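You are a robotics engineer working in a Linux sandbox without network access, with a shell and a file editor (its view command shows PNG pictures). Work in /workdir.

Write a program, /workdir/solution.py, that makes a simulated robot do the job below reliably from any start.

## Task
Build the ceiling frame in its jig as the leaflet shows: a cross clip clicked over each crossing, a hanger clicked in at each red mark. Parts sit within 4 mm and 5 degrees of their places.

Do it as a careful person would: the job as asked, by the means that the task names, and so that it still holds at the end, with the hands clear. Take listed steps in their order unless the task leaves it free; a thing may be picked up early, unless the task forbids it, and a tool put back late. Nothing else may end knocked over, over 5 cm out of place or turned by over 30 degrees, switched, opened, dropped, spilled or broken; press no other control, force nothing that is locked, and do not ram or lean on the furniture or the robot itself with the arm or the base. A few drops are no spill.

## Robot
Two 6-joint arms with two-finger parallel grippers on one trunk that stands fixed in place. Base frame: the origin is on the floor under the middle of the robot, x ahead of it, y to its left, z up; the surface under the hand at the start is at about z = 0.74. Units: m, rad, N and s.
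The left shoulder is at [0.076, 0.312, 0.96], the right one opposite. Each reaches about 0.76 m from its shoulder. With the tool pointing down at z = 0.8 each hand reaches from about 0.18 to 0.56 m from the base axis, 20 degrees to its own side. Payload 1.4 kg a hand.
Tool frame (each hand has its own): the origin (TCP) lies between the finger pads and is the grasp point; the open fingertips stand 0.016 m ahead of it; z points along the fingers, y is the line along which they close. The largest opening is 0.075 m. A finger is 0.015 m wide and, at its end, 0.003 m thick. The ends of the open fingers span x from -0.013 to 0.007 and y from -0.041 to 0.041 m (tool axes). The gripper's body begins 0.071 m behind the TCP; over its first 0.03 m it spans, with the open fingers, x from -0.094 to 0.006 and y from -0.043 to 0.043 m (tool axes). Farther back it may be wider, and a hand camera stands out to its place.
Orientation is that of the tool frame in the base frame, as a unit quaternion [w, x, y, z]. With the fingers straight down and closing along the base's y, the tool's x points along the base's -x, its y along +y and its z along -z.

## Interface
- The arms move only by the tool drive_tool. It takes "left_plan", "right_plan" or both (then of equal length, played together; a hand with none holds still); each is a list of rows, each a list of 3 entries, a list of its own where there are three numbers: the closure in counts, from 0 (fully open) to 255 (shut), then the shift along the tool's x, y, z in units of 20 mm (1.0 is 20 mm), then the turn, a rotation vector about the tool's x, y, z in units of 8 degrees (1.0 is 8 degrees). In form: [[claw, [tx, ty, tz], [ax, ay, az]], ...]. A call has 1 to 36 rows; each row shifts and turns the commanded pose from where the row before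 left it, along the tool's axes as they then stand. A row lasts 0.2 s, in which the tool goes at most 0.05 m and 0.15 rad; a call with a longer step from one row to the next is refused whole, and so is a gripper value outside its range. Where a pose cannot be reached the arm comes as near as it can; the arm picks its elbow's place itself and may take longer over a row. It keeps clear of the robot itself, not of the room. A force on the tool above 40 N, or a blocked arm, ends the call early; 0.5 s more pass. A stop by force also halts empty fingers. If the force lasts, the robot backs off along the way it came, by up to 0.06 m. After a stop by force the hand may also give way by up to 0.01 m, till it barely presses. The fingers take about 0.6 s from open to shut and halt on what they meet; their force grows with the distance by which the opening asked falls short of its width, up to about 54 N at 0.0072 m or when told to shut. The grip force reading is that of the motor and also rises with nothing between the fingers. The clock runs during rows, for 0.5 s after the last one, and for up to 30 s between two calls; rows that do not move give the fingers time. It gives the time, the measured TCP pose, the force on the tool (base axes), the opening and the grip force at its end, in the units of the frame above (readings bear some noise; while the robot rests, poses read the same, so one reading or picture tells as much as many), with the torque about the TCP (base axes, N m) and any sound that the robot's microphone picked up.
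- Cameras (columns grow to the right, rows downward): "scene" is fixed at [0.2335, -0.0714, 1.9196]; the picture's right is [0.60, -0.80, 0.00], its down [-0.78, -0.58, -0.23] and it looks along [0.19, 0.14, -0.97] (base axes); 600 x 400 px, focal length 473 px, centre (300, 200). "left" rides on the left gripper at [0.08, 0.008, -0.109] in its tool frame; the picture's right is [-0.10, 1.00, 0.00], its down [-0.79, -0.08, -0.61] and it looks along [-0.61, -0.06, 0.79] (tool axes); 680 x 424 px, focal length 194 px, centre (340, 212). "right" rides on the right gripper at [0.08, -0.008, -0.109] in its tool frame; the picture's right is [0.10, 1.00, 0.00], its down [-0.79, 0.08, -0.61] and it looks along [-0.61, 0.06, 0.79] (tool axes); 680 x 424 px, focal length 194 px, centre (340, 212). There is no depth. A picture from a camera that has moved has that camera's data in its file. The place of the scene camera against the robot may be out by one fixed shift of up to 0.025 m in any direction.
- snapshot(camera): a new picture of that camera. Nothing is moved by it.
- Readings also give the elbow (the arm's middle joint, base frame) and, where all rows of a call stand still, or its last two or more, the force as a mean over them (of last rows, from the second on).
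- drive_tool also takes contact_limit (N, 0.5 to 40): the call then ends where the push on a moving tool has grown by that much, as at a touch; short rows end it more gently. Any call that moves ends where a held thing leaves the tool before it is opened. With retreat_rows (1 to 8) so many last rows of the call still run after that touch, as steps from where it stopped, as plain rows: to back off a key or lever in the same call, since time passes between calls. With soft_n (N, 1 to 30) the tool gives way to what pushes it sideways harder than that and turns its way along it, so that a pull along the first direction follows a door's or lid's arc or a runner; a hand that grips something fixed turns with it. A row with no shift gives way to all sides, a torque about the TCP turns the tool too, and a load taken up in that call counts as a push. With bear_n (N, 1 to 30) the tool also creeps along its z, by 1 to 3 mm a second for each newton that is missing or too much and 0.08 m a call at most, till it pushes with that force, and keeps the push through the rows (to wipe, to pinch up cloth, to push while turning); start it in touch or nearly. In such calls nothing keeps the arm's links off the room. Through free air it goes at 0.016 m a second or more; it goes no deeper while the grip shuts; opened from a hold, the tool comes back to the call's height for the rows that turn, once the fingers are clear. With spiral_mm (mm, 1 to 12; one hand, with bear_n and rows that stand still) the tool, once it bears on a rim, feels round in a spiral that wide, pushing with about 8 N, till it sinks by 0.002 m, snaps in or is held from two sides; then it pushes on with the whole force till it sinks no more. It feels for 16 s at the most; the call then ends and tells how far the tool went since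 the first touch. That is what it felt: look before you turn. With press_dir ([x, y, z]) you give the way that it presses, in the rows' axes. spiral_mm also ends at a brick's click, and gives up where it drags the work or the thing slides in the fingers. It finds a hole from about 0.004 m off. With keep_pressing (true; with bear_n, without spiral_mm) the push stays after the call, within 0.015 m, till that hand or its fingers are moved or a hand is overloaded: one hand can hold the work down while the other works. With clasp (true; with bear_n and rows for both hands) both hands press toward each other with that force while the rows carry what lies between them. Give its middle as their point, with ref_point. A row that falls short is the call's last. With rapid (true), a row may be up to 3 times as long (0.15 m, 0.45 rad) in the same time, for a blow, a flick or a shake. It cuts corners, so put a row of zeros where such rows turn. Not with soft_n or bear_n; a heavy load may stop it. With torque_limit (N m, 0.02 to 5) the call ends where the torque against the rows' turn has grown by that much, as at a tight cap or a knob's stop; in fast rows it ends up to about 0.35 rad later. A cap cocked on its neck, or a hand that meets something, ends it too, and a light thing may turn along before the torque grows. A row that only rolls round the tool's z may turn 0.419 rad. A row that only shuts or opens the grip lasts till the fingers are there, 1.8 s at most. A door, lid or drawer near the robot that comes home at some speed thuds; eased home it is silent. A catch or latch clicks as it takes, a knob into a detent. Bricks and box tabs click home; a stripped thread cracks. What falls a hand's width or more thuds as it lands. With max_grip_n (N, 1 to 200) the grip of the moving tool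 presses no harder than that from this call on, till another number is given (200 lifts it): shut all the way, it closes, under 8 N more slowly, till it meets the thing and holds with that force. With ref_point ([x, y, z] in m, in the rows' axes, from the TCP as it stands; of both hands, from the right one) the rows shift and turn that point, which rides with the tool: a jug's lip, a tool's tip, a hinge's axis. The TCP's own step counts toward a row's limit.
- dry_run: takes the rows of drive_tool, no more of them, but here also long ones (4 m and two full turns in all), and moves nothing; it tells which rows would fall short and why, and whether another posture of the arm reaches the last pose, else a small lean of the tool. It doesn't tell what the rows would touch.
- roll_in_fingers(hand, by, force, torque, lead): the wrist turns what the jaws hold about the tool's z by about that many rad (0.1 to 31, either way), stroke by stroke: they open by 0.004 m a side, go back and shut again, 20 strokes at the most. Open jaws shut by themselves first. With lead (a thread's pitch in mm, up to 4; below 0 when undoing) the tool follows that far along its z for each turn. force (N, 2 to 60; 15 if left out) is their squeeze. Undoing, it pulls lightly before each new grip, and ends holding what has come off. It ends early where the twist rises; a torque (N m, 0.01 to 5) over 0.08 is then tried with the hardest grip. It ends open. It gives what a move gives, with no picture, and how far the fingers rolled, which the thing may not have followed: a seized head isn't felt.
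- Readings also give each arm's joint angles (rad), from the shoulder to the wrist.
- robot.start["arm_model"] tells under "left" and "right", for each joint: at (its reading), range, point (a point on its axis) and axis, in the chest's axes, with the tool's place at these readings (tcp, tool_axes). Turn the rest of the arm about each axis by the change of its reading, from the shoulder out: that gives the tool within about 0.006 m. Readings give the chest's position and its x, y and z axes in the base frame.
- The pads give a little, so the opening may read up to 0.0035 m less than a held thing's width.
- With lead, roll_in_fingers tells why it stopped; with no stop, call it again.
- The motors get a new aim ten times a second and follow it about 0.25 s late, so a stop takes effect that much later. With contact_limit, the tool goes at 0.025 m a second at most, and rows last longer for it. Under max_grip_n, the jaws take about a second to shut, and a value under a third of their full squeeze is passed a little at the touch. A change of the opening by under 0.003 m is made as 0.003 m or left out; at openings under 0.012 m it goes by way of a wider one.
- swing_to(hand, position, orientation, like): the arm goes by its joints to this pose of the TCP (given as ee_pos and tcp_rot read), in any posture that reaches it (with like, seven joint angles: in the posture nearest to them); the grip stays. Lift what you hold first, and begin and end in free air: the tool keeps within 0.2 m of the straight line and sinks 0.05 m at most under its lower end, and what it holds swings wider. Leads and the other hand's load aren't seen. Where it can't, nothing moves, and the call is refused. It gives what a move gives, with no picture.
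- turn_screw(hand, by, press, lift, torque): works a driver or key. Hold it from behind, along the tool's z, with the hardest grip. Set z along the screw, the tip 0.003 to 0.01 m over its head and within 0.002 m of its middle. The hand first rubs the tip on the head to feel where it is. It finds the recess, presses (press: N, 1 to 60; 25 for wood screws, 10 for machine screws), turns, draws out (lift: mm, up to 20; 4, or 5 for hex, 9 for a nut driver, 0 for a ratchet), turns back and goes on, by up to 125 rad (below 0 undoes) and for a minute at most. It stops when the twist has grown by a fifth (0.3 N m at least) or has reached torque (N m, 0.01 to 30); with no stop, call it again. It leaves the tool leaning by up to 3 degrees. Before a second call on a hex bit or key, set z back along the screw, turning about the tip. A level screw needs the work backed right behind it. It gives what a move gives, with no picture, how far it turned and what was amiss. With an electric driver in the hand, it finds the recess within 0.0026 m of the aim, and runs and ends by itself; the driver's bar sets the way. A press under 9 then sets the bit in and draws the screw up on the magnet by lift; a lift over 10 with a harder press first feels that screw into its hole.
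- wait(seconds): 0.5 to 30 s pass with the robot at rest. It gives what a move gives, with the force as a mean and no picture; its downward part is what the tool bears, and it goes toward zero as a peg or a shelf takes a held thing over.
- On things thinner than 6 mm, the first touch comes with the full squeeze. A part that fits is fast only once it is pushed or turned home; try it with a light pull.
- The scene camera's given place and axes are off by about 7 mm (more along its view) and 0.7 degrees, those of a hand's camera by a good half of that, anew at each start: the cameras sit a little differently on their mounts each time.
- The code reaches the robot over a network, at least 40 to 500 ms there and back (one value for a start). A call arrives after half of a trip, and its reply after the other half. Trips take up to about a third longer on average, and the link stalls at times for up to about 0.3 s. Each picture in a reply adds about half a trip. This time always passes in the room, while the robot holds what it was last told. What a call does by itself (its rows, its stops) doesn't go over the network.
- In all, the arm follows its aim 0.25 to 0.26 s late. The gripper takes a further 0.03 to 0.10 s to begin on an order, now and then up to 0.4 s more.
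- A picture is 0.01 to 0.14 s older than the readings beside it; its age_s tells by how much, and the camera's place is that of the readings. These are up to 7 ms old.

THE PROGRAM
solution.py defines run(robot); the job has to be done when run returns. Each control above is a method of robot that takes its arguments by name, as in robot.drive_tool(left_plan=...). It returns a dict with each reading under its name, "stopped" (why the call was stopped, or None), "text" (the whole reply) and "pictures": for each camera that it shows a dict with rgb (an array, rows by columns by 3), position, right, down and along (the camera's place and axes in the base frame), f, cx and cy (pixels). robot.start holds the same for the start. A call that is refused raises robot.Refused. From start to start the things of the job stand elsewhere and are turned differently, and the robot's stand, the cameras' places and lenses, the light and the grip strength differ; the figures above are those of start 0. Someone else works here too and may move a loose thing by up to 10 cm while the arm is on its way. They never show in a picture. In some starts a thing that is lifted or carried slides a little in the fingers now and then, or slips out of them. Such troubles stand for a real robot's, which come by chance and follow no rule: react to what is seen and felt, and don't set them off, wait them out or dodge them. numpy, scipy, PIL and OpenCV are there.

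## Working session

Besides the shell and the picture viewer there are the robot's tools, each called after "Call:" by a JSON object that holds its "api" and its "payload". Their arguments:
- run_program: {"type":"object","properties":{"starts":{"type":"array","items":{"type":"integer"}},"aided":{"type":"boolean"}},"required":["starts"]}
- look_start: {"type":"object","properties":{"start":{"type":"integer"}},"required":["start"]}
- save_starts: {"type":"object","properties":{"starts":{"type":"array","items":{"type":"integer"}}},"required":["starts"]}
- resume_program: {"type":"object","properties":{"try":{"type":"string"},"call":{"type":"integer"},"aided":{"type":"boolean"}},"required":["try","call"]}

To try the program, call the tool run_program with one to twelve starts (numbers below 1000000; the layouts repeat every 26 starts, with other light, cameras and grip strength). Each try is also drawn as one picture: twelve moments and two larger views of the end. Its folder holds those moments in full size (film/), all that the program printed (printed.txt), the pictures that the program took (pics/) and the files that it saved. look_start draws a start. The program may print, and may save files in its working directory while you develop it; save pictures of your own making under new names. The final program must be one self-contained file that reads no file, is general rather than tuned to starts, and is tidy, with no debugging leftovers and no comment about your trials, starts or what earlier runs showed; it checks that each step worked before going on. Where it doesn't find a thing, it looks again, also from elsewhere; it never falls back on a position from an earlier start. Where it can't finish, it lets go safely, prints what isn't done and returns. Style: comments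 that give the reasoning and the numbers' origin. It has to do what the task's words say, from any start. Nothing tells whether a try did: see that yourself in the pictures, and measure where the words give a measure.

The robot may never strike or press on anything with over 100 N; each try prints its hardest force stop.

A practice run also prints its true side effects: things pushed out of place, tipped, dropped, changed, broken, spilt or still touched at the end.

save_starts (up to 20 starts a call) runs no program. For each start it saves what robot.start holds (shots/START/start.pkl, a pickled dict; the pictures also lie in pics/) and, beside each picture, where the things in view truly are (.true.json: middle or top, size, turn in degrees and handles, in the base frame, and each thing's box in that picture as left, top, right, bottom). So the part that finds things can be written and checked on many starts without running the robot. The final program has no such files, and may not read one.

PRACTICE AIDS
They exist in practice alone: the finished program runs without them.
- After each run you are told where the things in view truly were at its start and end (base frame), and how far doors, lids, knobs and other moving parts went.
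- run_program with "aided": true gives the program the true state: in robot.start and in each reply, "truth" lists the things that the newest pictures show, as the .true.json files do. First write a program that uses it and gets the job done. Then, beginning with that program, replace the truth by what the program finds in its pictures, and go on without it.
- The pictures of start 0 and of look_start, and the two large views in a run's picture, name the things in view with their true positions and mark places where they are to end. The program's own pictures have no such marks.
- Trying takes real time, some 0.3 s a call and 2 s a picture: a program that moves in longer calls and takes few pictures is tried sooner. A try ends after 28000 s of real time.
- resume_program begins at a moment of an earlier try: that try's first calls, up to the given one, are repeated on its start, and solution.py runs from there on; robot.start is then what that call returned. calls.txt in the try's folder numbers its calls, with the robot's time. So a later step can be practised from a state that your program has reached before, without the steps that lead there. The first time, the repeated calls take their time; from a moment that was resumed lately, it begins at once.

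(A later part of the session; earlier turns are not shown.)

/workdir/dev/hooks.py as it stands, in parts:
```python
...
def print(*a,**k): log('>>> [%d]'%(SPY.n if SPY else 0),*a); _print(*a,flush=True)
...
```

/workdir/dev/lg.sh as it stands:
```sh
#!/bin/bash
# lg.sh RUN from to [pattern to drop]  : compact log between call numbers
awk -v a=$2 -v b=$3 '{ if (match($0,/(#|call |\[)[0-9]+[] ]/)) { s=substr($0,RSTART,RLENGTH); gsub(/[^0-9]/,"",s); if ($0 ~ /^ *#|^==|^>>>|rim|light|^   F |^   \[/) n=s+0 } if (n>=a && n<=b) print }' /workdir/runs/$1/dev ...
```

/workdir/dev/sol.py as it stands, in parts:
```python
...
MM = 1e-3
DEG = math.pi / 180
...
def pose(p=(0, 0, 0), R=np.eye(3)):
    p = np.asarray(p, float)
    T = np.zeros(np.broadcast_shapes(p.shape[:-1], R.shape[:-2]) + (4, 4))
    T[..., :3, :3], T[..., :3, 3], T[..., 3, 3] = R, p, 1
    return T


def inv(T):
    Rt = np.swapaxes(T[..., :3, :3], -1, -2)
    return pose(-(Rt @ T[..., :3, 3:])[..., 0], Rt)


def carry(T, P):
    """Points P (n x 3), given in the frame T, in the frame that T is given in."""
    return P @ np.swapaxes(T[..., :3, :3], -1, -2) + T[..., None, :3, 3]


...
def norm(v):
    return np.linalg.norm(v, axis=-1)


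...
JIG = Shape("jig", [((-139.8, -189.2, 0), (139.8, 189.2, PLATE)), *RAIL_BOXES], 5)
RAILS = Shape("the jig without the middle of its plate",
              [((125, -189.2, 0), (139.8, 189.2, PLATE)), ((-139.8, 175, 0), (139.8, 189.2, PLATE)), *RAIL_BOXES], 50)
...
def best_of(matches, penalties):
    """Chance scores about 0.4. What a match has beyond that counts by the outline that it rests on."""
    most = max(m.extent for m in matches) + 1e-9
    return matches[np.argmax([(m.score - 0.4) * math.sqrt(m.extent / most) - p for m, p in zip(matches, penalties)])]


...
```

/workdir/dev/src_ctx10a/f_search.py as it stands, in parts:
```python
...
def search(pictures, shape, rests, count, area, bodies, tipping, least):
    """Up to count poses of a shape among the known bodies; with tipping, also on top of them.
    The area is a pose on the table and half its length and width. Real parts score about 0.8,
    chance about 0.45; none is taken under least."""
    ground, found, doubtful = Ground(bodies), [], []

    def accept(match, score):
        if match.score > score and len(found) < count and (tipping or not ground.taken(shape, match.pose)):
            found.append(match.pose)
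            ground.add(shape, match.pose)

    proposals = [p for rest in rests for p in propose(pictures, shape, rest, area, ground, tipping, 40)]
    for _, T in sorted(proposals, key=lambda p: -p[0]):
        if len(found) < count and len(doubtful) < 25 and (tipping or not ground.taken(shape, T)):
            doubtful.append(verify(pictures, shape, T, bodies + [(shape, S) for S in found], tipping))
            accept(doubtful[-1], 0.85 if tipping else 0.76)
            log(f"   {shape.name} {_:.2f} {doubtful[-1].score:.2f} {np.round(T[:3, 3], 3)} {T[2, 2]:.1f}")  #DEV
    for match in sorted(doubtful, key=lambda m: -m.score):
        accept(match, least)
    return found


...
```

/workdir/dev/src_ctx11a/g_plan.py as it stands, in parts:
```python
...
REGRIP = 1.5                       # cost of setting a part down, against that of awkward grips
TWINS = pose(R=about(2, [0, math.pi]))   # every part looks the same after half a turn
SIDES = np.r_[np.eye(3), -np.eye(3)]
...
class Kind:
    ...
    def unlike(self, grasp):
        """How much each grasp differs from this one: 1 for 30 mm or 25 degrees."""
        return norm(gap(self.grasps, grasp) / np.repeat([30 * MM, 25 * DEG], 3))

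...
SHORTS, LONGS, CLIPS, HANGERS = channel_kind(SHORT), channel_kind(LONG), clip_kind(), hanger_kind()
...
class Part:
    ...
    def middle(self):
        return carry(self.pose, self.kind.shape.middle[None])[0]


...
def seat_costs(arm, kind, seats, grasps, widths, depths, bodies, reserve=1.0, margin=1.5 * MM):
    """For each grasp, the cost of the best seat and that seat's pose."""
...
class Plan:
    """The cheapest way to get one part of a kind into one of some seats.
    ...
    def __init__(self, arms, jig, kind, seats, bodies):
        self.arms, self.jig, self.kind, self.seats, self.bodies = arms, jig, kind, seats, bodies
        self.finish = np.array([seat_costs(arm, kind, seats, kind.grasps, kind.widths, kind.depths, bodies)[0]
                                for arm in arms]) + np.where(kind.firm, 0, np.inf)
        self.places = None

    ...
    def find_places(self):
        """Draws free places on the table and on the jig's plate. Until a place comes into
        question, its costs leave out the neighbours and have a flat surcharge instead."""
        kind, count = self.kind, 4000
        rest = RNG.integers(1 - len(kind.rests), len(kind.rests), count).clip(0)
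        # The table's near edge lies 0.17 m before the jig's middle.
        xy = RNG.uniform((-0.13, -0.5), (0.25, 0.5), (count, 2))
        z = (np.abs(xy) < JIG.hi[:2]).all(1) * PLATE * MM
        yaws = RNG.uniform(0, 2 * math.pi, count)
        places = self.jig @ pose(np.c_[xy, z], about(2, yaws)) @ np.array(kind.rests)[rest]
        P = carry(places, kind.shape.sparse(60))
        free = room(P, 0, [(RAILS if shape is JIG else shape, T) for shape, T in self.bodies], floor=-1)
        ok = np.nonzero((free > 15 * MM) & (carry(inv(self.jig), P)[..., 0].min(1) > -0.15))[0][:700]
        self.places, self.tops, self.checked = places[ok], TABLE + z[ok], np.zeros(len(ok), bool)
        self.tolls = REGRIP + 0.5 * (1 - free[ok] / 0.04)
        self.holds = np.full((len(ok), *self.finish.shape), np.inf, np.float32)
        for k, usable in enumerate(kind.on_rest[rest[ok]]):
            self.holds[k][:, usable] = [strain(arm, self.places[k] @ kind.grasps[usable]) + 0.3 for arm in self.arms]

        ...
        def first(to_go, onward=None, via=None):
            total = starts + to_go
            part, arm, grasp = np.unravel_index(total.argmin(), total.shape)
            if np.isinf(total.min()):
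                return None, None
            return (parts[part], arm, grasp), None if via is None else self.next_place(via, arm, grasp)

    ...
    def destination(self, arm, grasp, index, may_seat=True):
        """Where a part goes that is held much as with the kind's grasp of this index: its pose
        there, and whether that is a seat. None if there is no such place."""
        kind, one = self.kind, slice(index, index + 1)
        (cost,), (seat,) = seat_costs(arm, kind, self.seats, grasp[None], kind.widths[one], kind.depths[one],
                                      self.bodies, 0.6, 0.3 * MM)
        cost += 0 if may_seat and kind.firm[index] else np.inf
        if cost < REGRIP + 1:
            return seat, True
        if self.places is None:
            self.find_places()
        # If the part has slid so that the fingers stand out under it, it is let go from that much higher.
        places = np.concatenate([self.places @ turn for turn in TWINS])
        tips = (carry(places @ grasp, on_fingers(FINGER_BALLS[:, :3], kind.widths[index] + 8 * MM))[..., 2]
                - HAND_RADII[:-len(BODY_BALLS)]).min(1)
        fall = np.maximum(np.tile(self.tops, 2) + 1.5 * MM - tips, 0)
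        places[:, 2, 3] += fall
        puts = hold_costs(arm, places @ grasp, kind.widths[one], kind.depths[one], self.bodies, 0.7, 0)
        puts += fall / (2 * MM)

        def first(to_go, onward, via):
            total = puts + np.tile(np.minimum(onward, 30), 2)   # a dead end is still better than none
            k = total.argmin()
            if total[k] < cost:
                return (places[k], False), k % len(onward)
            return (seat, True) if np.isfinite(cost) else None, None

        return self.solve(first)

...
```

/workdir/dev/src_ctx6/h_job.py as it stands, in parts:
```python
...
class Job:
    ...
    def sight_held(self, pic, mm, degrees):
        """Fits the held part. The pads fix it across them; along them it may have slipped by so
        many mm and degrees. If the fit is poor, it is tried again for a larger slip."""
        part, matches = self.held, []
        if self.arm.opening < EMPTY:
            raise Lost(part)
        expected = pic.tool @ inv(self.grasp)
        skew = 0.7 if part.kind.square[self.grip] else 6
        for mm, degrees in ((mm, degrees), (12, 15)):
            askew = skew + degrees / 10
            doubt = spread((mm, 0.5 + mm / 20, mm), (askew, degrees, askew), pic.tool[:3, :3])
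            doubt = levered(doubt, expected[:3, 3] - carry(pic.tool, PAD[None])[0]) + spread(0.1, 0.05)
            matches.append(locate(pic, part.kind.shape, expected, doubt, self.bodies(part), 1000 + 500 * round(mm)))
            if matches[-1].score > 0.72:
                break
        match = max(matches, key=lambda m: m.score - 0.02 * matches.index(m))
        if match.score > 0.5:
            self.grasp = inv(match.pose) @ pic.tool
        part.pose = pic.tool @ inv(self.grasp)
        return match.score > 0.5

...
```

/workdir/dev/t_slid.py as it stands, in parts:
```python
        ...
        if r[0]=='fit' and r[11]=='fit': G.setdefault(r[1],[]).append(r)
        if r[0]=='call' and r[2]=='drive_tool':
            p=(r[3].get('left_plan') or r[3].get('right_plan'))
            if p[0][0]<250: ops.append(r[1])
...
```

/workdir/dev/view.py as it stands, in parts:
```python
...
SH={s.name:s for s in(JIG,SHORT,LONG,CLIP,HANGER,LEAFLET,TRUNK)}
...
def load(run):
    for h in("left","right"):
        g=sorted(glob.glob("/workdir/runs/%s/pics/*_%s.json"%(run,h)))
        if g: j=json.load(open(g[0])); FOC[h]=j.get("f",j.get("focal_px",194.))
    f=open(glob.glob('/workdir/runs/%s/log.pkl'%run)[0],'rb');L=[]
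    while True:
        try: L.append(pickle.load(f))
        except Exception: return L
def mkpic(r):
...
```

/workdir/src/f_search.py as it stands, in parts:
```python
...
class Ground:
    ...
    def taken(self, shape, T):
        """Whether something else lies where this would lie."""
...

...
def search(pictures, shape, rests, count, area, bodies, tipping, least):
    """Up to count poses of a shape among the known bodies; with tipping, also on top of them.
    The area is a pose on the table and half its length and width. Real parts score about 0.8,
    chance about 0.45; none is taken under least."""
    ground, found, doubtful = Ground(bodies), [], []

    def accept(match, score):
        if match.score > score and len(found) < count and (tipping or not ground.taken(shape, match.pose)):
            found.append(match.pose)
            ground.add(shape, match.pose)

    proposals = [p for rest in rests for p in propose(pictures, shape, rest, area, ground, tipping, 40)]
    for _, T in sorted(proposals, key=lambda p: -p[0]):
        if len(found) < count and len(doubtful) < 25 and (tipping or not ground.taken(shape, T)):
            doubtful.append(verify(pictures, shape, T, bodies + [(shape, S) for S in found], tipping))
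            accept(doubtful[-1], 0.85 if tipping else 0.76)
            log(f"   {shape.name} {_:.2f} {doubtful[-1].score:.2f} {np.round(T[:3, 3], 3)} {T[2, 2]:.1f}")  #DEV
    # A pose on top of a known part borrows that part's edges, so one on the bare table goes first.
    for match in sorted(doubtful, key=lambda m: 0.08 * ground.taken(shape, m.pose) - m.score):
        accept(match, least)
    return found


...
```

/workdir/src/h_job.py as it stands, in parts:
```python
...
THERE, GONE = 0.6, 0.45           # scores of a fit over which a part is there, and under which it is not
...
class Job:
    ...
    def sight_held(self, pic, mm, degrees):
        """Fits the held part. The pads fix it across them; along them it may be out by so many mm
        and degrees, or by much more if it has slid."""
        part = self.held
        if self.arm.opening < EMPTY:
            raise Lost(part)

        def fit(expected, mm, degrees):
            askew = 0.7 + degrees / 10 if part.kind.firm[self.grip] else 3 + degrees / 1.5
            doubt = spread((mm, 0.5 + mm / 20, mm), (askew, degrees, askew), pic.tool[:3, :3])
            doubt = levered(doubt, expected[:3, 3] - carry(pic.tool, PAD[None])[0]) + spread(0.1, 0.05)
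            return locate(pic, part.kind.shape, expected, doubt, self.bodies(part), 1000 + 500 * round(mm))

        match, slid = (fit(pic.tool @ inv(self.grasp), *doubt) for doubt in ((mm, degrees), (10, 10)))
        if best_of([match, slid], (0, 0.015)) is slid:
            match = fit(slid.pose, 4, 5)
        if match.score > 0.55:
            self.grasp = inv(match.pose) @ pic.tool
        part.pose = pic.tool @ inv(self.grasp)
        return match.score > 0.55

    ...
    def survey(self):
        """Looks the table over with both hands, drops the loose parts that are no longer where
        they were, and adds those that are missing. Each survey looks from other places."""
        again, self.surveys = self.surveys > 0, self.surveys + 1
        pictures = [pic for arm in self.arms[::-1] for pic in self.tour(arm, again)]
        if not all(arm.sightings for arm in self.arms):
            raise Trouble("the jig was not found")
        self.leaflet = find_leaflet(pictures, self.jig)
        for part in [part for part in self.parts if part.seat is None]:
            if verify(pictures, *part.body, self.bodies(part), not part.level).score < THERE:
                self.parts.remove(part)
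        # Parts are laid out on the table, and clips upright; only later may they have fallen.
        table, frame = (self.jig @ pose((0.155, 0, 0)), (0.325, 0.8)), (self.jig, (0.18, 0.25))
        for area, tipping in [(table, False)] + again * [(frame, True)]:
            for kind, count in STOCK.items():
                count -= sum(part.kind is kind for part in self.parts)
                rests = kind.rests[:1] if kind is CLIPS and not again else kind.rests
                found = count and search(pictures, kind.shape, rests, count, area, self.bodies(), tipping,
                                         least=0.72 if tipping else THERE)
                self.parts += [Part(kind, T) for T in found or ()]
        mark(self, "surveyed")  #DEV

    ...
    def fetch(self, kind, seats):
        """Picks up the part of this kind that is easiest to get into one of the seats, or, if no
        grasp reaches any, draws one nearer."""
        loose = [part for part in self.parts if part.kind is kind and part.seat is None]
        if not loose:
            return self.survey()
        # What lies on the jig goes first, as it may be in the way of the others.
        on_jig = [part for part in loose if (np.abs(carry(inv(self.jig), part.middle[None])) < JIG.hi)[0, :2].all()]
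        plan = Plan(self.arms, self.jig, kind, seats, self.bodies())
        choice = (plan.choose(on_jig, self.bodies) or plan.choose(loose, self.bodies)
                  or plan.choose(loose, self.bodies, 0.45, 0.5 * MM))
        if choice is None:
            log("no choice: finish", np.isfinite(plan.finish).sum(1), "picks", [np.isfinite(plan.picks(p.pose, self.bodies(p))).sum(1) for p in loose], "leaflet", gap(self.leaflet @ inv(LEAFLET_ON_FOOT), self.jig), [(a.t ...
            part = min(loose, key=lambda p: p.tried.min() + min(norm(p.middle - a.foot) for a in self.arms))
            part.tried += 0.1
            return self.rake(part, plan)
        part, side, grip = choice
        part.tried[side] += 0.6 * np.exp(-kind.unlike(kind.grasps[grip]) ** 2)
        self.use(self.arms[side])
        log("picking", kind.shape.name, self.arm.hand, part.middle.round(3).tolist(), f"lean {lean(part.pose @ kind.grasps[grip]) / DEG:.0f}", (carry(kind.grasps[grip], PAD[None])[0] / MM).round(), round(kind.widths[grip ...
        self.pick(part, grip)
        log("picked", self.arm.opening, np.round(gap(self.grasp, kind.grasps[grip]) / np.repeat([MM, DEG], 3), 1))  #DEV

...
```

View /workdir/v/a.png

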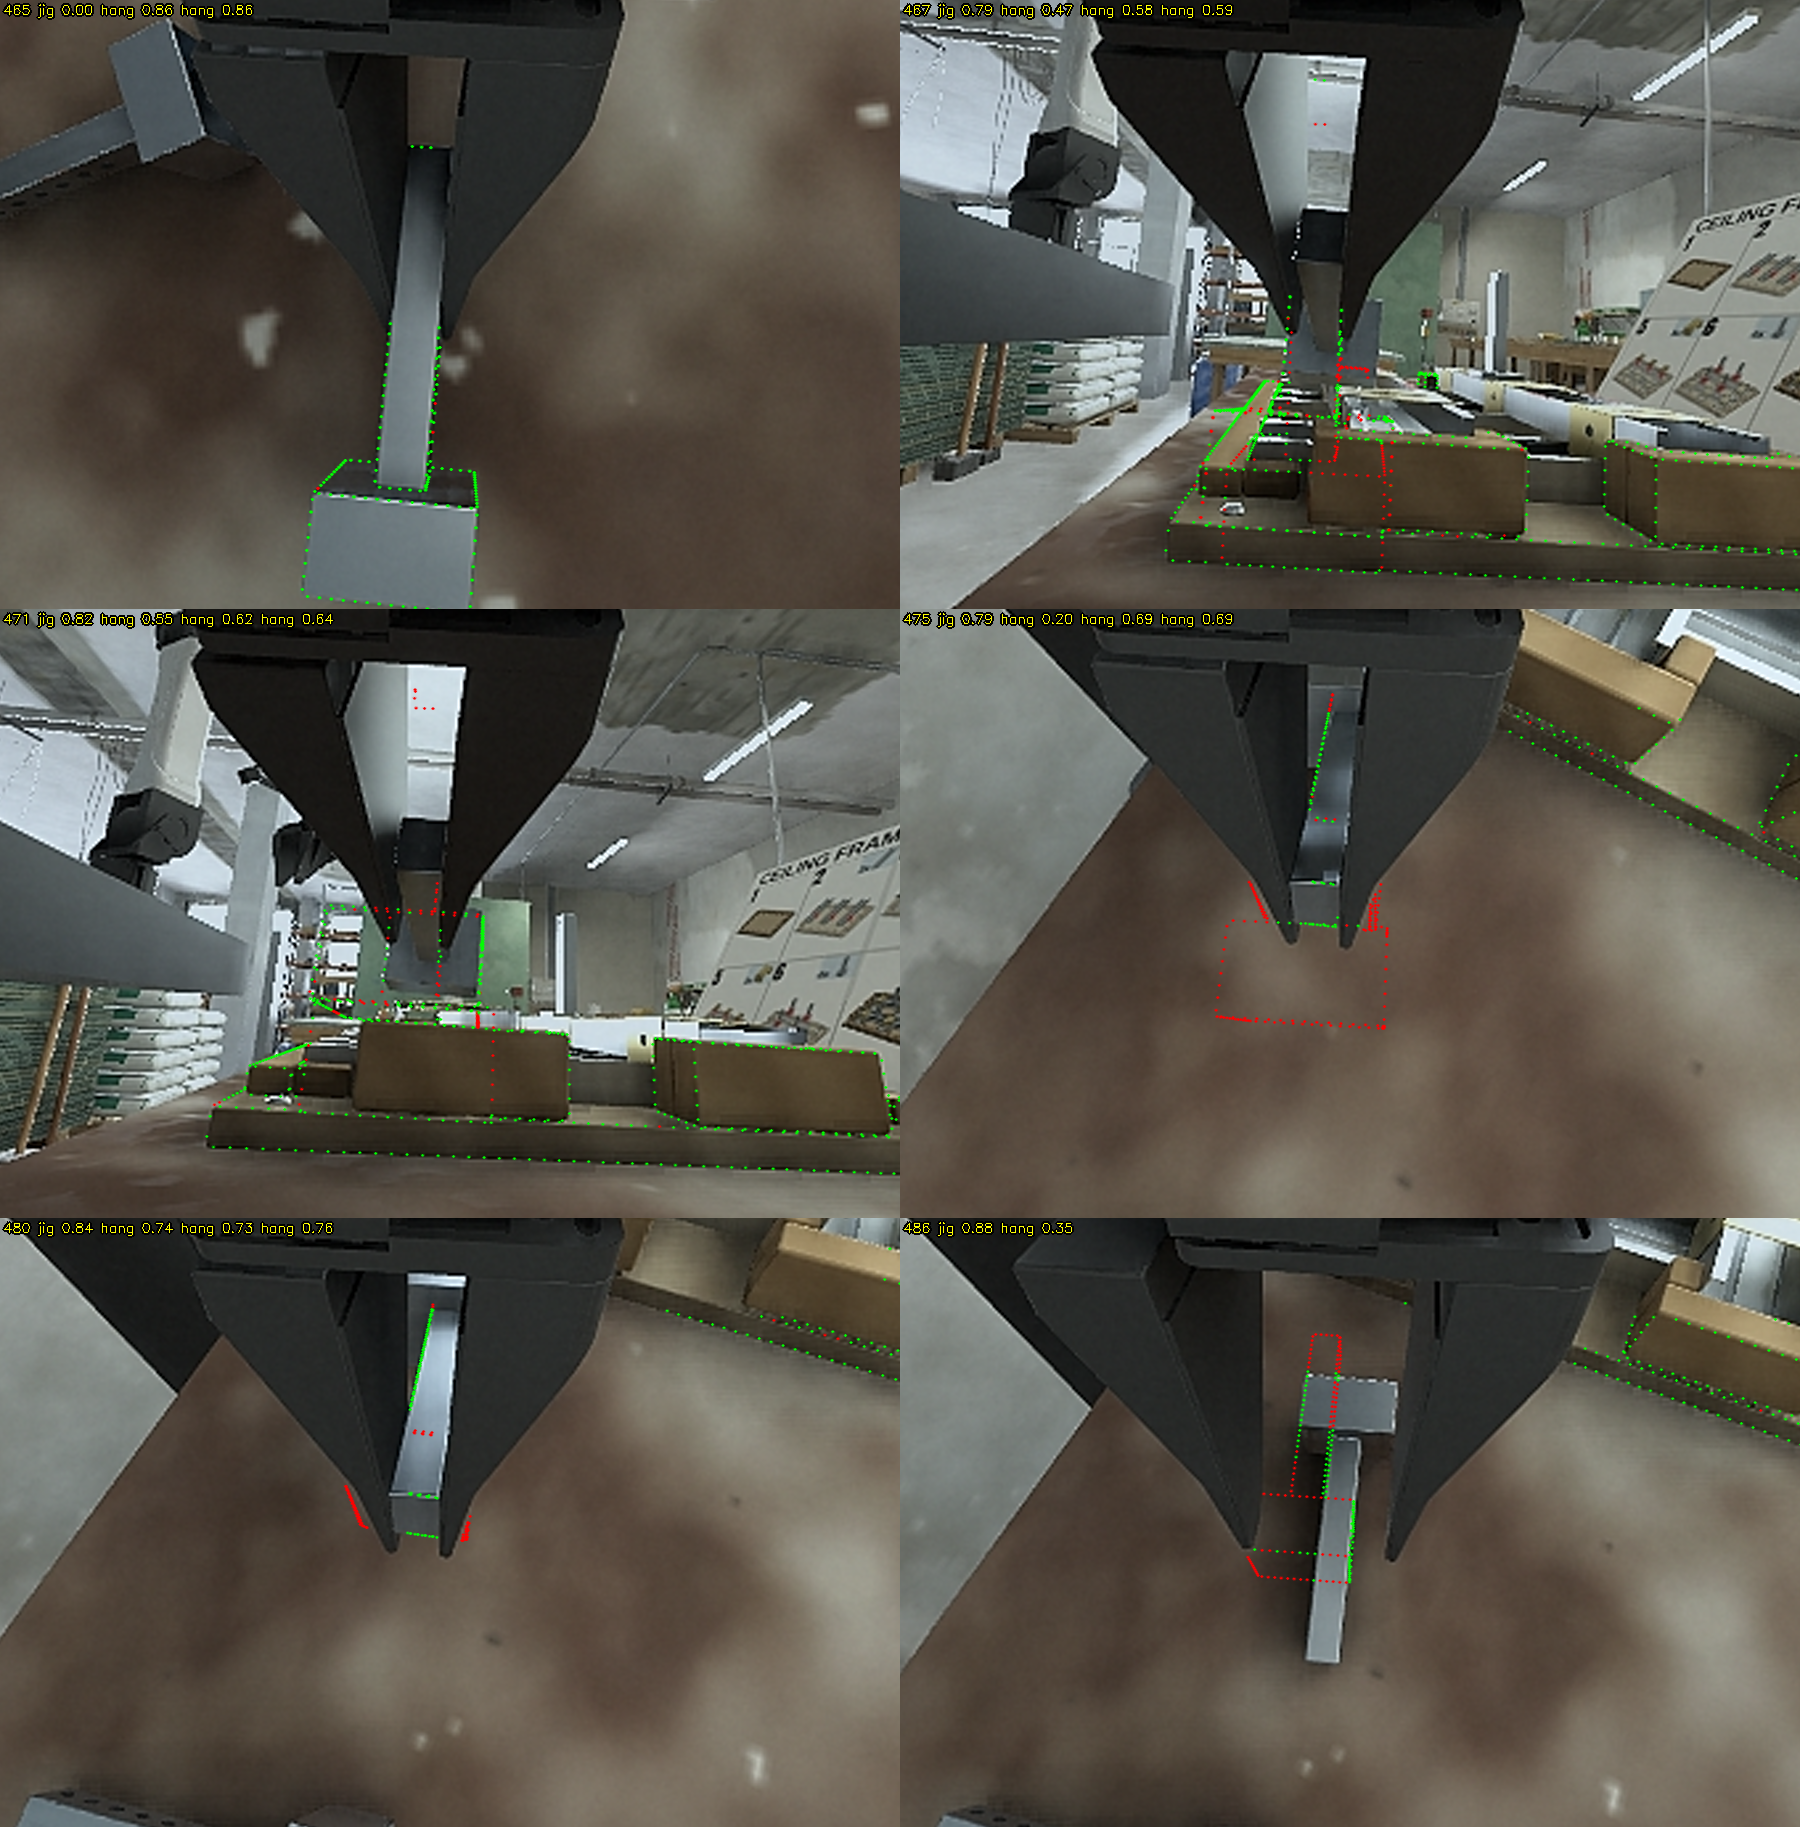

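```bash
cd /workdir && python - <<'E'
def sub(p,old,new):
    s=open(p).read(); assert s.count(old)==1,(p,old); open(p,'w').write(s.replace(old,new))
p='src/f_search.py'
sub(p,"""    # A pose on top of a known part borrows that part's edges, so one on the bare table goes first.
    for match in sorted(doubtful, key=lambda m: 0.08 * ground.taken(shape, m.pose) - m.score):
""","""    for match in sorted(doubtful, key=lambda m: -m.score):
""")
sub(p,"""            accept(doubtful[-1], 0.85 if tipping else 0.76)
""","""            # A pose on top of known things borrows their edges, so its score counts for less.
            doubtful[-1].score -= 0.08 * ground.taken(shape, doubtful[-1].pose)
            accept(doubtful[-1], 0.85 if tipping else 0.76)
""")
p='src/h_job.py'
sub(p,"least=0.72 if tipping else THERE)","least=0.68 if tipping else THERE)")
sub(p,"""        plan = Plan(self.arms, self.jig, kind, seats, self.bodies())
        choice =""","""        plan = Plan(self.arms, self.jig, kind, seats, self.bodies())
        if np.isinf(plan.finish).all():   # what seems to bar every seat may have been seen wrongly
            return self.survey()
        choice =""")
sub(p,'''        match, slid = (fit(pic.tool @ inv(self.grasp), *doubt) for doubt in ((mm, degrees), (10, 10)))
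        if best_of([match, slid], (0, 0.015)) is slid:
            match = fit(slid.pose, 4, 5)
''','''        expected = pic.tool @ inv(self.grasp)
        match = fit(expected, mm, degrees)
        # A seated clip behind a held one lends it a false edge. So a clip that fits just where it
        # was has slid only if that fits far better. The same goes for any part that has swung round.
        slid = fit(expected, 10, 10)
        if best_of([match, slid], (0, 0.13 if part.kind is CLIPS and match.odd < 1.7 else 0.015)) is slid:
            match = fit(slid.pose, 4, 5)
        if match.score < 0.7:
            swung = fit(fit(expected, 20, 45).pose, 4, 5)
            match = best_of([match, swung], (0, 0.1))
''')
p='src/g_plan.py'
sub(p,"""        self.finish = np.array([seat_costs(arm, kind, seats, kind.grasps, kind.widths, kind.depths, bodies)[0]
                                for arm in arms]) + np.where(kind.firm, 0, np.inf)
""","""        for limits in ((), CRAMPED):
            self.finish = np.array([seat_costs(arm, kind, seats, kind.grasps, kind.widths, kind.depths, bodies,
                                               *limits)[0] for arm in arms]) + np.where(kind.firm, 0, np.inf)
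            if np.isfinite(self.finish).any():
                break
""")
sub(p,"""                                      self.bodies, 0.6, 0.3 * MM)""","""                                      self.bodies, *CRAMPED)""")
sub(p,"""TWINS = pose(""","""CRAMPED = (0.6, 0.3 * MM)          # the least reserve and margin (see hold_costs) for seating a part
TWINS = pose(""")
sub(p,"""        # The table's near edge lies 0.17 m before the jig's middle.
""","")
sub(p,"""        ok = np.nonzero((free > 15 * MM) & (carry(inv(self.jig), P)[..., 0].min(1) > -0.15))[0][:700]
""","""        # The table's near edge lies 0.17 m before the jig's middle. Close to it, a part that topples may fall.
        inside = carry(inv(self.jig), P)[..., 0].min(1) + 0.17
        ok = np.nonzero((free > 15 * MM) & (inside > 20 * MM))[0][:700]
""")
sub(p,"""        self.tolls = REGRIP + 0.5 * (1 - free[ok] / 0.04)
""","""        self.tolls = REGRIP + 0.5 * (1 - free[ok] / 0.04) + np.maximum(1 - inside[ok] / 0.08, 0)
""")
E
python build.py; cd dev; cat > t_held2.py <<'E'
# re-simulate the chains of sight_held with the present code
from view import *
import os,sol
KS={k.shape.name:k for k in (SHORTS,LONGS,CLIPS,HANGERS)}; SH['the jig without the middle of its plate']=RAILS
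class FA: opening=.05
class FJ(Job):
    def __init__(s): s.arm=FA()
    def bodies(s,*w): return s.B
def chains(run):
    L=load(run); P={r[1]:r for r in L if r[0]=='pic'}; G={}
    for r in L:
        if r[0]=='fit' and r[11]=='fit': G.setdefault(r[1],[]).append(r)
    ops=np.array([r[1] for r in L if r[0]=='call' and r[2]=='drive_tool' and (r[3].get('left_plan') or r[3].get('right_plan'))[0][0]<250])
    out=[]; ids=sorted(G)
    for k,n in enumerate(ids):
        if not k or ((ops>ids[k-1])&(ops<n)).any(): out.append([])
        out[-1].append(n)
    return out,P,G
mode=sys.argv[1]
for run in sys.argv[2:]:
    C,P,G=chains(run)
    for c in C:
        F0=G[c[0]][0]; kind=KS[F0[2]]; sh=kind.shape; fin=lambda F:F[2] if len(F)>2 else F[0]
        dist=lambda A,B:norm(carry(inv(A)-inv(B),sh.points)).max()/MM
        old=[inv(fin(G[n])[7])@G[n][0][3] for n in c]; sc=[fin(G[n])[8] for n in c]
        jumps=[dist(a,b) for a,b in zip(old,old[1:])]
        if mode=='low' and min(sc)>.7: continue
        if mode=='clip' and (kind is not CLIPS or max(jumps or [0])<4): continue
        j=FJ(); j.held=Part(kind,np.eye(4)); j.grasp=inv(F0[4])@F0[3]; j.grip=kind.unlike(j.grasp).argmin(); txt=[]
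        for n,o,s in zip(c,old,sc):
            pic=mkpic(P[n]); F=G[n][0]; pic.tool=F[3]; j.B=[(SH[a],b) for a,b in F[6]]; j.arm.opening=P[n][6]
            w=np.sqrt(np.sort(np.linalg.eigvalsh(F[5][3:,3:])))[-1]/DEG
            args=(5,5) if w>4.6 and kind.firm[j.grip] else (3,4) if w>3.6 else (2,3) if n==c[0] else (1.5,3) if w>2.6 else (1.5,2)
            S=[]; _l=sol.locate
            def loc(*a,**k): m=_l(*a,**k); S.append(m); return m
            sol.locate=loc; before=j.grasp; j.sight_held(pic,*args); sol.locate=_l
            m=min(S,key=lambda m:dist(inv(m.pose)@pic.tool,j.grasp))
            txt.append('%d:%.2f>%.2f j%.0f d%.0f%s'%(n,s,m.score,dist(before,j.grasp),dist(o,j.grasp),' SWUNG' if len(S)>3 and m is S[-1] else ''))
        print(run[1:].replace('start',''),sh.name[:2],'oldjumps',np.round(jumps).astype(int),' | '.join(txt),flush=True)
E
export OMP_NUM_THREADS=1 OPENBLAS_NUM_THREADS=1
R=$(cd ../runs; ls -d 017_* 018_* 019_* 022_*)
(python t_held2.py clip $R > /tmp/hc.txt 2>&1 &) ; timeout 550 python t_held2.py low $R > /tmp/hl.txt 2>&1; cat /tmp/hc.txt
```

```text
17_0 cl oldjumps [12] 370:0.77>0.75 j22 d10 | 372:0.77>0.80 j14 d4
17_0 cl oldjumps [6] 388:0.79>0.79 j19 d0 | 390:0.84>0.82 j1 d6
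17_12 cl oldjumps [1 4 4 1 1] 448:0.84>0.84 j1 d0 | 450:0.76>0.77 j2 d0 | 453:0.71>0.69 j1 d4 | 455:0.82>0.83 j1 d1 | 458:0.76>0.77 j1 d0 | 462:0.91>0.91 j1 d0
17_13 cl oldjumps [6 5 0 1] 244:0.83>0.85 j1 d0 | 246:0.78>0.75 j5 d2 | 248:0.81>0.80 j4 d1 | 250:0.86>0.85 j0 d0 | 254:0.91>0.90 j1 d0
17_13 cl oldjumps [5 5 7 7 1] 272:0.81>0.82 j3 d0 | 274:0.75>0.72 j5 d1 | 277:0.81>0.80 j5 d1 | 279:0.77>0.69 j2 d5 | 281:0.83>0.82 j2 d0 | 285:0.88>0.88 j0 d0
17_14 cl oldjumps [14 14] 345:0.85>0.86 j3 d0 | 347:0.83>0.84 j16 d5 | 352:0.87>0.87 j11 d3
17_4 cl oldjumps [ 0  1  0  1 11  6 16] 164:0.84>0.84 j2 d0 | 166:0.83>0.83 j0 d0 | 169:0.82>0.82 j1 d0 | 171:0.82>0.82 j0 d0 | 175:0.84>0.84 j1 d0 | 178:0.84>0.85 j1 d11 | 181:0.78>0.82 j4 d16 | 185:0.92>0.93 j0 d1
17_8 cl oldjumps [4] 384:0.74>0.74 j7 d0 | 386:0.83>0.82 j4 d0
17_8 cl oldjumps [7] 479:0.81>0.82 j3 d3 | 481:0.86>0.84 j5 d2
17_8 cl oldjumps [17  1  1] 560:0.76>0.76 j3 d0 | 562:0.65>0.74 j17 d0 | 564:0.77>0.78 j1 d0 | 568:0.88>0.88 j1 d0
17_9 cl oldjumps [7 1 1] 228:0.76>0.76 j4 d0 | 230:0.82>0.81 j7 d0 | 232:0.80>0.80 j0 d0 | 236:0.87>0.87 j1 d0
17_9 cl oldjumps [7 6 1 0] 278:0.87>0.87 j2 d0 | 280:0.82>0.82 j7 d0 | 282:0.79>0.79 j6 d0 | 284:0.84>0.84 j1 d0 | 288:0.87>0.86 j0 d0
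18_27 cl oldjumps [3 1 6 7 2] 195:0.91>0.91 j1 d0 | 197:0.70>0.70 j3 d0 | 199:0.76>0.76 j1 d0 | 201:0.76>0.64 j2 d5 | 203:0.80>0.79 j2 d1 | 207:0.88>0.86 j1 d1
18_28 cl oldjumps [11  1  1] 241:0.89>0.89 j1 d0 | 243:0.83>0.83 j11 d0 | 245:0.84>0.84 j0 d0 | 249:0.83>0.82 j1 d0
18_28 cl oldjumps [5 1] 391:0.85>0.85 j1 d0 | 393:0.87>0.87 j5 d0 | 397:0.83>0.83 j1 d0
18_31 cl oldjumps [6 0 0] 560:0.87>0.87 j1 d0 | 562:0.91>0.91 j6 d0 | 564:0.90>0.90 j0 d0 | 568:0.94>0.94 j0 d0
18_31 cl oldjumps [7] 633:0.76>0.75 j2 d6 | 635:0.62>0.63 j2 d1
18_36 cl oldjumps [1 5 0 1] 243:0.85>0.85 j4 d0 | 245:0.81>0.81 j1 d0 | 247:0.85>0.85 j6 d0 | 249:0.81>0.80 j0 d0 | 253:0.90>0.90 j1 d0
18_45 cl oldjumps [15  5  7  6  5  1] 354:0.85>0.85 j2 d0 | 356:0.72>0.71 j14 d1 | 359:0.76>0.77 j4 d0 | 361:0.74>0.71 j1 d8 | 364:0.77>0.73 j1 d2 | 368:0.87>0.87 j3 d0 | 371:0.89>0.89 j1 d0
18_46 cl oldjumps [7 0 1] 281:0.83>0.83 j2 d0 | 283:0.84>0.84 j7 d0 | 285:0.83>0.84 j0 d0 | 289:0.79>0.80 j1 d0
18_51 cl oldjumps [14 10 11  8  8  2] 213:0.91>0.91 j1 d0 | 215:0.81>0.80 j14 d0 | 217:0.80>0.69 j2 d8 | 220:0.83>0.82 j3 d0 | 222:0.74>0.66 j2 d7 | 226:0.84>0.83 j2 d2 | 229:0.90>0.88 j1 d1
19_26 cl oldjumps [13  1  1  1] 387:0.92>0.92 j2 d0 | 389:0.77>0.79 j12 d2 | 391:0.80>0.84 j1 d1 | 393:0.86>0.85 j0 d1 | 397:0.84>0.86 j1 d1
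19_26 cl oldjumps [7] 460:0.78>0.77 j6 d9 | 462:0.84>0.84 j3 d5
19_34 cl oldjumps [1 1 4 1] 183:0.84>0.84 j2 d0 | 185:0.74>0.74 j1 d0 | 187:0.75>0.75 j1 d0 | 191:0.79>0.76 j2 d3 | 194:0.72>0.74 j2 d2
19_34 cl oldjumps [5 1 4] 210:0.86>0.85 j1 d0 | 212:0.73>0.70 j2 d2 | 214:0.73>0.72 j2 d0 | 218:0.88>0.86 j3 d1
19_34 cl oldjumps [5] 372:0.86>0.85 j9 d0 | 374:0.81>0.81 j4 d1
19_37 cl oldjumps [4] 357:0.86>0.84 j6 d1 | 359:0.82>0.85 j2 d3
19_42 cl oldjumps [4 2 1 1] 393:0.76>0.76 j4 d0 | 395:0.76>0.76 j4 d0 | 398:0.81>0.81 j2 d0 | 400:0.82>0.82 j1 d0 | 404:0.92>0.92 j1 d0
19_58 cl oldjumps [8] 368:0.86>0.86 j5 d0 | 370:0.82>0.83 j8 d0
19_62 cl oldjumps [20] 335:0.88>0.87 j1 d1 | 337:0.87>0.77 j1 d20
19_62 cl oldjumps [5] 468:0.84>0.84 j9 d0 | 470:0.86>0.86 j5 d0
19_62 cl oldjumps [5] 486:0.88>0.88 j3 d0 | 488:0.89>0.89 j5 d0
19_62 cl oldjumps [ 1  0 11 10  0  1  0  8  8  0  1  1] 505:0.77>0.77 j2 d0 | 507:0.81>0.81 j2 d0 | 510:0.80>0.80 j1 d0 | 514:0.81>0.74 j0 d11 | 517:0.79>0.78 j0 d0 | 520:0.81>0.80 j0 d0 | 524:0.80>0.80 j0 d0 | 527:0.80>0.79 j0 d0 | 531:0.81>0.76 j1 d8 | 534:0.81>0.81 j0 d0 | 536:0.81>0.81 j0 d0 | 540:0.79>0.79 j0 d0 | 546:0.87>0.87 j1 d0
19_62 cl oldjumps [ 1  0  1  1  1 10  9  2  1  3  3  1  1  0  8  7] 568:0.78>0.78 j2 d0 | 570:0.86>0.85 j1 d0 | 573:0.80>0.80 j0 d0 | 577:0.78>0.78 j1 d0 | 580:0.79>0.78 j1 d0 | 583:0.79>0.79 j1 d0 | 587:0.82>0.84 j1 d10 | 590:0.84>0.82 j0 d2 | 593:0.82>0.82 j1 d0 | 596:0.77>0.77 j1 d0 | 600:0.80>0.78 j3 d0 | 603:0.78>0.78 j3 d0 | 605:0.77>0.77 j1 d0 | 607:0.84>0.85 j1 d0 | 610:0.83>0.83 j0 d0 | 614:0.81>0.78 j0 d8 | 620:0.92>0.92 j1 d0
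19_73 cl oldjumps [5 0 1 1] 284:0.90>0.90 j3 d0 | 286:0.90>0.90 j5 d0 | 288:0.88>0.88 j0 d0 | 290:0.90>0.90 j1 d0 | 294:0.90>0.90 j1 d0
22_38 cl oldjumps [6 6 1 1] 208:0.83>0.83 j2 d0 | 210:0.79>0.78 j6 d1 | 213:0.77>0.78 j6 d0 | 215:0.80>0.80 j1 d0 | 219:0.86>0.87 j1 d0
22_38 cl oldjumps [5 0 0 0 0] 296:0.88>0.88 j2 d0 | 298:0.91>0.91 j5 d0 | 301:0.91>0.91 j0 d0 | 304:0.90>0.90 j0 d0 | 308:0.90>0.90 j0 d0 | 312:0.93>0.93 j0 d0
22_39 cl oldjumps [ 3  9 11  6  7  0] 235:0.79>0.79 j2 d0 | 237:0.71>0.71 j3 d1 | 240:0.71>0.72 j9 d0 SWUNG | 242:0.80>0.80 j11 d0 | 244:0.70>0.71 j6 d0 | 248:0.88>0.87 j7 d0 | 251:0.90>0.90 j0 d0
22_40 cl oldjumps [5 1] 245:0.89>0.89 j2 d0 | 247:0.77>0.76 j5 d0 | 251:0.76>0.76 j1 d0
22_72 cl oldjumps [5 0 2 2] 341:0.84>0.84 j2 d0 | 343:0.79>0.79 j5 d0 | 345:0.78>0.78 j0 d0 | 349:0.80>0.78 j2 d0 | 352:0.82>0.80 j1 d1
22_72 cl oldjumps [4] 409:0.85>0.84 j22 d3 | 411:0.84>0.86 j2 d5
22_72 cl oldjumps [9 9] 533:0.86>0.86 j2 d0 | 535:0.83>0.79 j1 d9 | 539:0.92>0.92 j0 d0
22_72 cl oldjumps [7 7] 554:0.92>0.92 j1 d0 | 556:0.82>0.79 j1 d7 | 560:0.77>0.76 j1 d0
22_72 cl oldjumps [ 1 11 10] 575:0.88>0.88 j1 d0 | 577:0.80>0.80 j1 d0 | 579:0.81>0.75 j0 d10 | 583:0.82>0.82 j1 d0
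22_72 cl oldjumps [ 6  6  1  1  1 10 10] 598:0.84>0.84 j2 d0 | 600:0.75>0.72 j6 d0 | 603:0.80>0.80 j6 d0 | 606:0.77>0.78 j1 d0 | 610:0.77>0.77 j1 d0 | 613:0.77>0.77 j0 d1 | 615:0.81>0.79 j1 d11 | 619:0.91>0.92 j0 d0
22_78 cl oldjumps [8] 306:0.89>0.88 j1 d0 | 308:0.88>0.89 j8 d1
22_78 cl oldjumps [6] 385:0.80>0.83 j8 d13 | 387:0.90>0.90 j4 d4
22_79 cl oldjumps [4 3 4 2] 213:0.90>0.90 j1 d0 | 215:0.73>0.73 j4 d0 | 218:0.86>0.86 j3 d0 | 222:0.84>0.86 j5 d1 | 225:0.87>0.88 j1 d0
22_98 cl oldjumps [19] 502:0.85>0.85 j4 d0 | 504:0.89>0.81 j2 d19
22_98 cl oldjumps [4 1 1 1 0 6 6] 520:0.81>0.82 j2 d0 | 522:0.75>0.73 j3 d1 | 525:0.80>0.81 j1 d0 | 528:0.83>0.83 j0 d0 | 531:0.80>0.80 j0 d0 | 535:0.82>0.82 j0 d0 | 538:0.82>0.81 j0 d6 | 542:0.89>0.89 j1 d0
```

```bash
cd /workdir && grep SWUNG /tmp/hl.txt | cut -c1-260; wc -l /tmp/hl.txt; grep "22_78\|17_0 ha" /tmp/hl.txt | cut -c1-260; dev/lg.sh 022_start98 515 640 | grep -v "^ #" | cut -c1-140
```

```text
17_14 cl oldjumps [4 3 4] 294:0.80>0.80 j2 d0 | 296:0.48>0.54 j0 d4 SWUNG | 298:0.51>0.58 j1 d0 | 302:0.85>0.85 j4 d0
22_78 ha oldjumps [25 30 50  4] 465:0.86>0.86 j2 d0 | 467:0.59>0.60 j25 d0 | 471:0.64>0.75 j63 d74 SWUNG | 475:0.69>0.72 j53 d148 | 480:0.76>0.65 j5 d145
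61 /tmp/hl.txt
17_0 ha oldjumps [75 26] 521:0.90>0.90 j2 d0 | 523:0.69>0.72 j74 d2 | 527:0.92>0.92 j25 d0
22_78 ha oldjumps [25 30 50  4] 465:0.86>0.86 j2 d0 | 467:0.59>0.60 j25 d0 | 471:0.64>0.75 j63 d74 SWUNG | 475:0.69>0.72 j53 d148 | 480:0.76>0.65 j5 d145
picked 0.0512 [-0.5 -3.5 -2.7 -0.8 -1.1 -1.]
== call 520 t 1116 : stepped, seated 10/15
to seat [60. 0. 20.] up 1.0 lean 22
 aim [-3.6 -0.2 6. -1.4 -1.8 0.4] worst 3.8 7.2 seat [0.1 0.4]
 aim [-2.8 2. -4.6 1.3 1.1 -0.2] worst 3.5 5.5 seat [0.5 0.1]
 aim [1.9 -1.1 0.9 0.1 0.3 -0.2] worst 2.3 1.1 seat [0. 0.3]
 aim [-0.4 -0.1 -2.5 0.3 0.2 0.] worst 0.5 2.7 seat [0.1 0.6]
== call 531 t 1138 : aimed, seated 10/15
 rim 28 [532] [7.8 2.3 17.9] [0.1 -1.6 -0.] F [-1.2 0.9 -0.3] M [-0.03 -0.02 0.05] 0.0512
 rim 10 [533] [8.5 1.2 11.6] [-0.7 -1.2 0.3] F [-0.7 1.8 3.3] M [-0.09 0.03 -0.01] 0.0512
 light [534] [8.7 0.8 11.2] [-0.8 -1.2 0.4] F [1.8 -0.5 6.7] M [-0.03 0.21 -0.04] 0.0512
 seen [8.7 0.5 11.2 -1.2 -1.2 0.3] 8.9 12.1
 aim [0.7 -5. 3.6 -7.2 -0.1 0.4] worst 5.3 6.0 seat [0. 0.3]
>>> [538] Trouble: a clip has slid in the fingers
to stopover [35. 282. 0.] up 1.0 lean 14
== call 548 t 1178 : stepped, seated 10/15
picking clip left [0.471, 0.23, 0.755] lean 22 [0. 0. 21.] 52
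picked 0.0512 [0.2 2.7 -0.9 1.1 0.4 -0.6]
== call 559 t 1200 : stepped, seated 10/15
to seat [60. 0. 20.] up 1.0 lean 21
 aim [-3.7 0.8 3.6 -0.1 -0.5 0.5] worst 4.0 3.8 seat [0. 0.4]
 aim [-1. 2.5 -3.9 0.2 0.3 0.6] worst 3.0 4.1 seat [-0.2 0.4]
 aim [1. 1. 0.6 0.2 -0. -0.2] worst 1.5 0.7 seat [-0.2 0.4]
== call 567 t 1217 : aimed, seated 10/15
 rim 28 [568] [8.1 2.4 14.2] [0.2 -1.2 0.1] F [-0.8 0.5 -0.3] M [0.02 -0.06 -0.01] 0.0512
 rim 10 [569] [8.1 1. 9.9] [-1. -0.9 1.] F [0.4 0.2 3.2] M [-0.04 0.1 0.] 0.0512
 light [570] [7.7 0.8 8.8] [-0.9 -0.8 1.] F [-3. 3.8 5.4] M [-0.08 0.09 -0.02] 0.0512
 seen [7.3 0.6 8.7 -0.7 -0.1 1.2] 7.8 9.0
 rim 10 [572] [8.1 -4.4 9.7] [-1.2 -1.4 0.2] F [-0.9 1.1 3.2] M [-0.04 0.07 0.03] 0.0512
 light [573] [9.3 -3.3 9.8] [-1.2 -1.3 0.4] F [4. -1.5 7.6] M [0.02 0.19 0.06] 0.0512
 seen [9.3 -3.2 10. -1.3 -1.1 0.] 9.8 10.9
 aim [3.3 -0.9 2.8 -0.2 -1.7 0.7] worst 3.7 3.6 seat [0. 0.4]
 aim [-2. -0.3 -0.1 -0.1 0.2 -0.3] worst 2.1 0.2 seat [0. 0.5]
 aim [-0. -0.8 2.8 -0.1 -0.1 -0.1] worst 0.9 2.9 seat [0. 0.5]
== call 583 t 1256 : aimed, seated 10/15
 rim 28 [584] [7.8 2.4 15.2] [0.5 -0.9 -0.2] F [2.1 -1.2 0.5] M [0. -0.02 -0.01] 0.0512
 rim 10 [585] [9.2 -3.3 11.1] [-1.1 -1.4 -0.1] F [-1.4 1.1 4.] M [-0.02 0.08 0.] 0.0512
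 light [586] [8.3 -4. 10.2] [-1.1 -1.2 -0.1] F [0.5 -0.1 7.3] M [-0.02 0.15 -0.01] 0.0512
 seen [7.9 -3.8 10.4 -1.2 -0.6 -0.4] 9.0 11.0
 aim [2.6 0. 2. 0.1 -1.1 1.5] worst 3.2 2.6 seat [0. 0.6]
 aim [-1.1 1.6 -5.2 -0.4 0.6 -0.3] worst 2.1 5.6 seat [-0.7 0.4]
 aim [1.2 -3.4 6.6 -4. -0.4 -0.3] worst 3.8 8.2 seat [0. 0.3]
 aim [-3.3 3.6 -0.3 4. -0. -0.7] worst 5.3 1.6 seat [-0.5 0.5]
== call 599 t 1293 : aimed, seated 10/15
 rim 28 [600] [6.4 2.5 15.] [0.4 -1.4 -0.2] F [-1.3 1.4 -0.8] M [-0.03 -0.06 0.01] 0.0512
 rim 10 [601] [7.2 1.2 10.6] [-0.6 -0.9 0.4] F [-1.6 1.1 3.2] M [-0.06 0.08 0.] 0.0512
 light [602] [7.4 0.7 10.1] [-0.7 -1.2 0.5] F [-0.1 2.1 7.8] M [-0.01 0.27 -0.05] 0.0512
 seen [11. 2. 12.3 -0.4 -0.4 0.9] 11.6 12.6
 aim [-4.1 -2.1 -2.1 -0.2 -0.3 -0.3] worst 4.7 2.3 seat [0. 0.7]
 aim [0. -1.4 0.8 -0.2 -0.2 -0.2] worst 1.5 0.9 seat [0. 0.5]
== call 608 t 1317 : aimed, seated 10/15
 rim 28 [609] [8.2 3.2 16.] [0.8 -1. -0.2] F [-1. 1. -0.8] M [0.02 -0.04 0.02] 0.0512
 rim 10 [610] [8.3 2.4 11.8] [-1. -0.7 0.5] F [-0.3 0.8 4.4] M [0. 0.13 0.01] 0.0512
 light [611] [7.7 2.4 11.] [-1. -0.8 0.6] F [-3.5 4.2 5.8] M [-0.05 0.14 -0.01] 0.0512
 seen [10.5 3.7 12.4 -1. -0.7 1.1] 11.7 13.0
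>>> [614] Trouble: a clip does not go in
to stopover [-101. 279. 0.] up 1.0 lean 21
== call 624 t 1353 : stepped, seated 10/15
 final long  0.77 [2.5 1.5]
 final long  0.74 [0.6 0.6]
 final short  0.76 [0.9 1.]
 final short  0.81 [1. 0.9]
 final short  0.78 [0.5 1.2]
 final clip 0.89 [0.9 3.]
 final clip 0.87 [1.4 1.9]
 final clip 0.88 [1.7 2.5]
 final clip 0.91 [1.1 2.1]
 final clip 0.88 [2.5 2.1]
== call 631 t 1368 : stepped, seated 10/15
picking clip left [0.334, 0.236, 0.755] lean 23 [0. -9. 15.] 52
```

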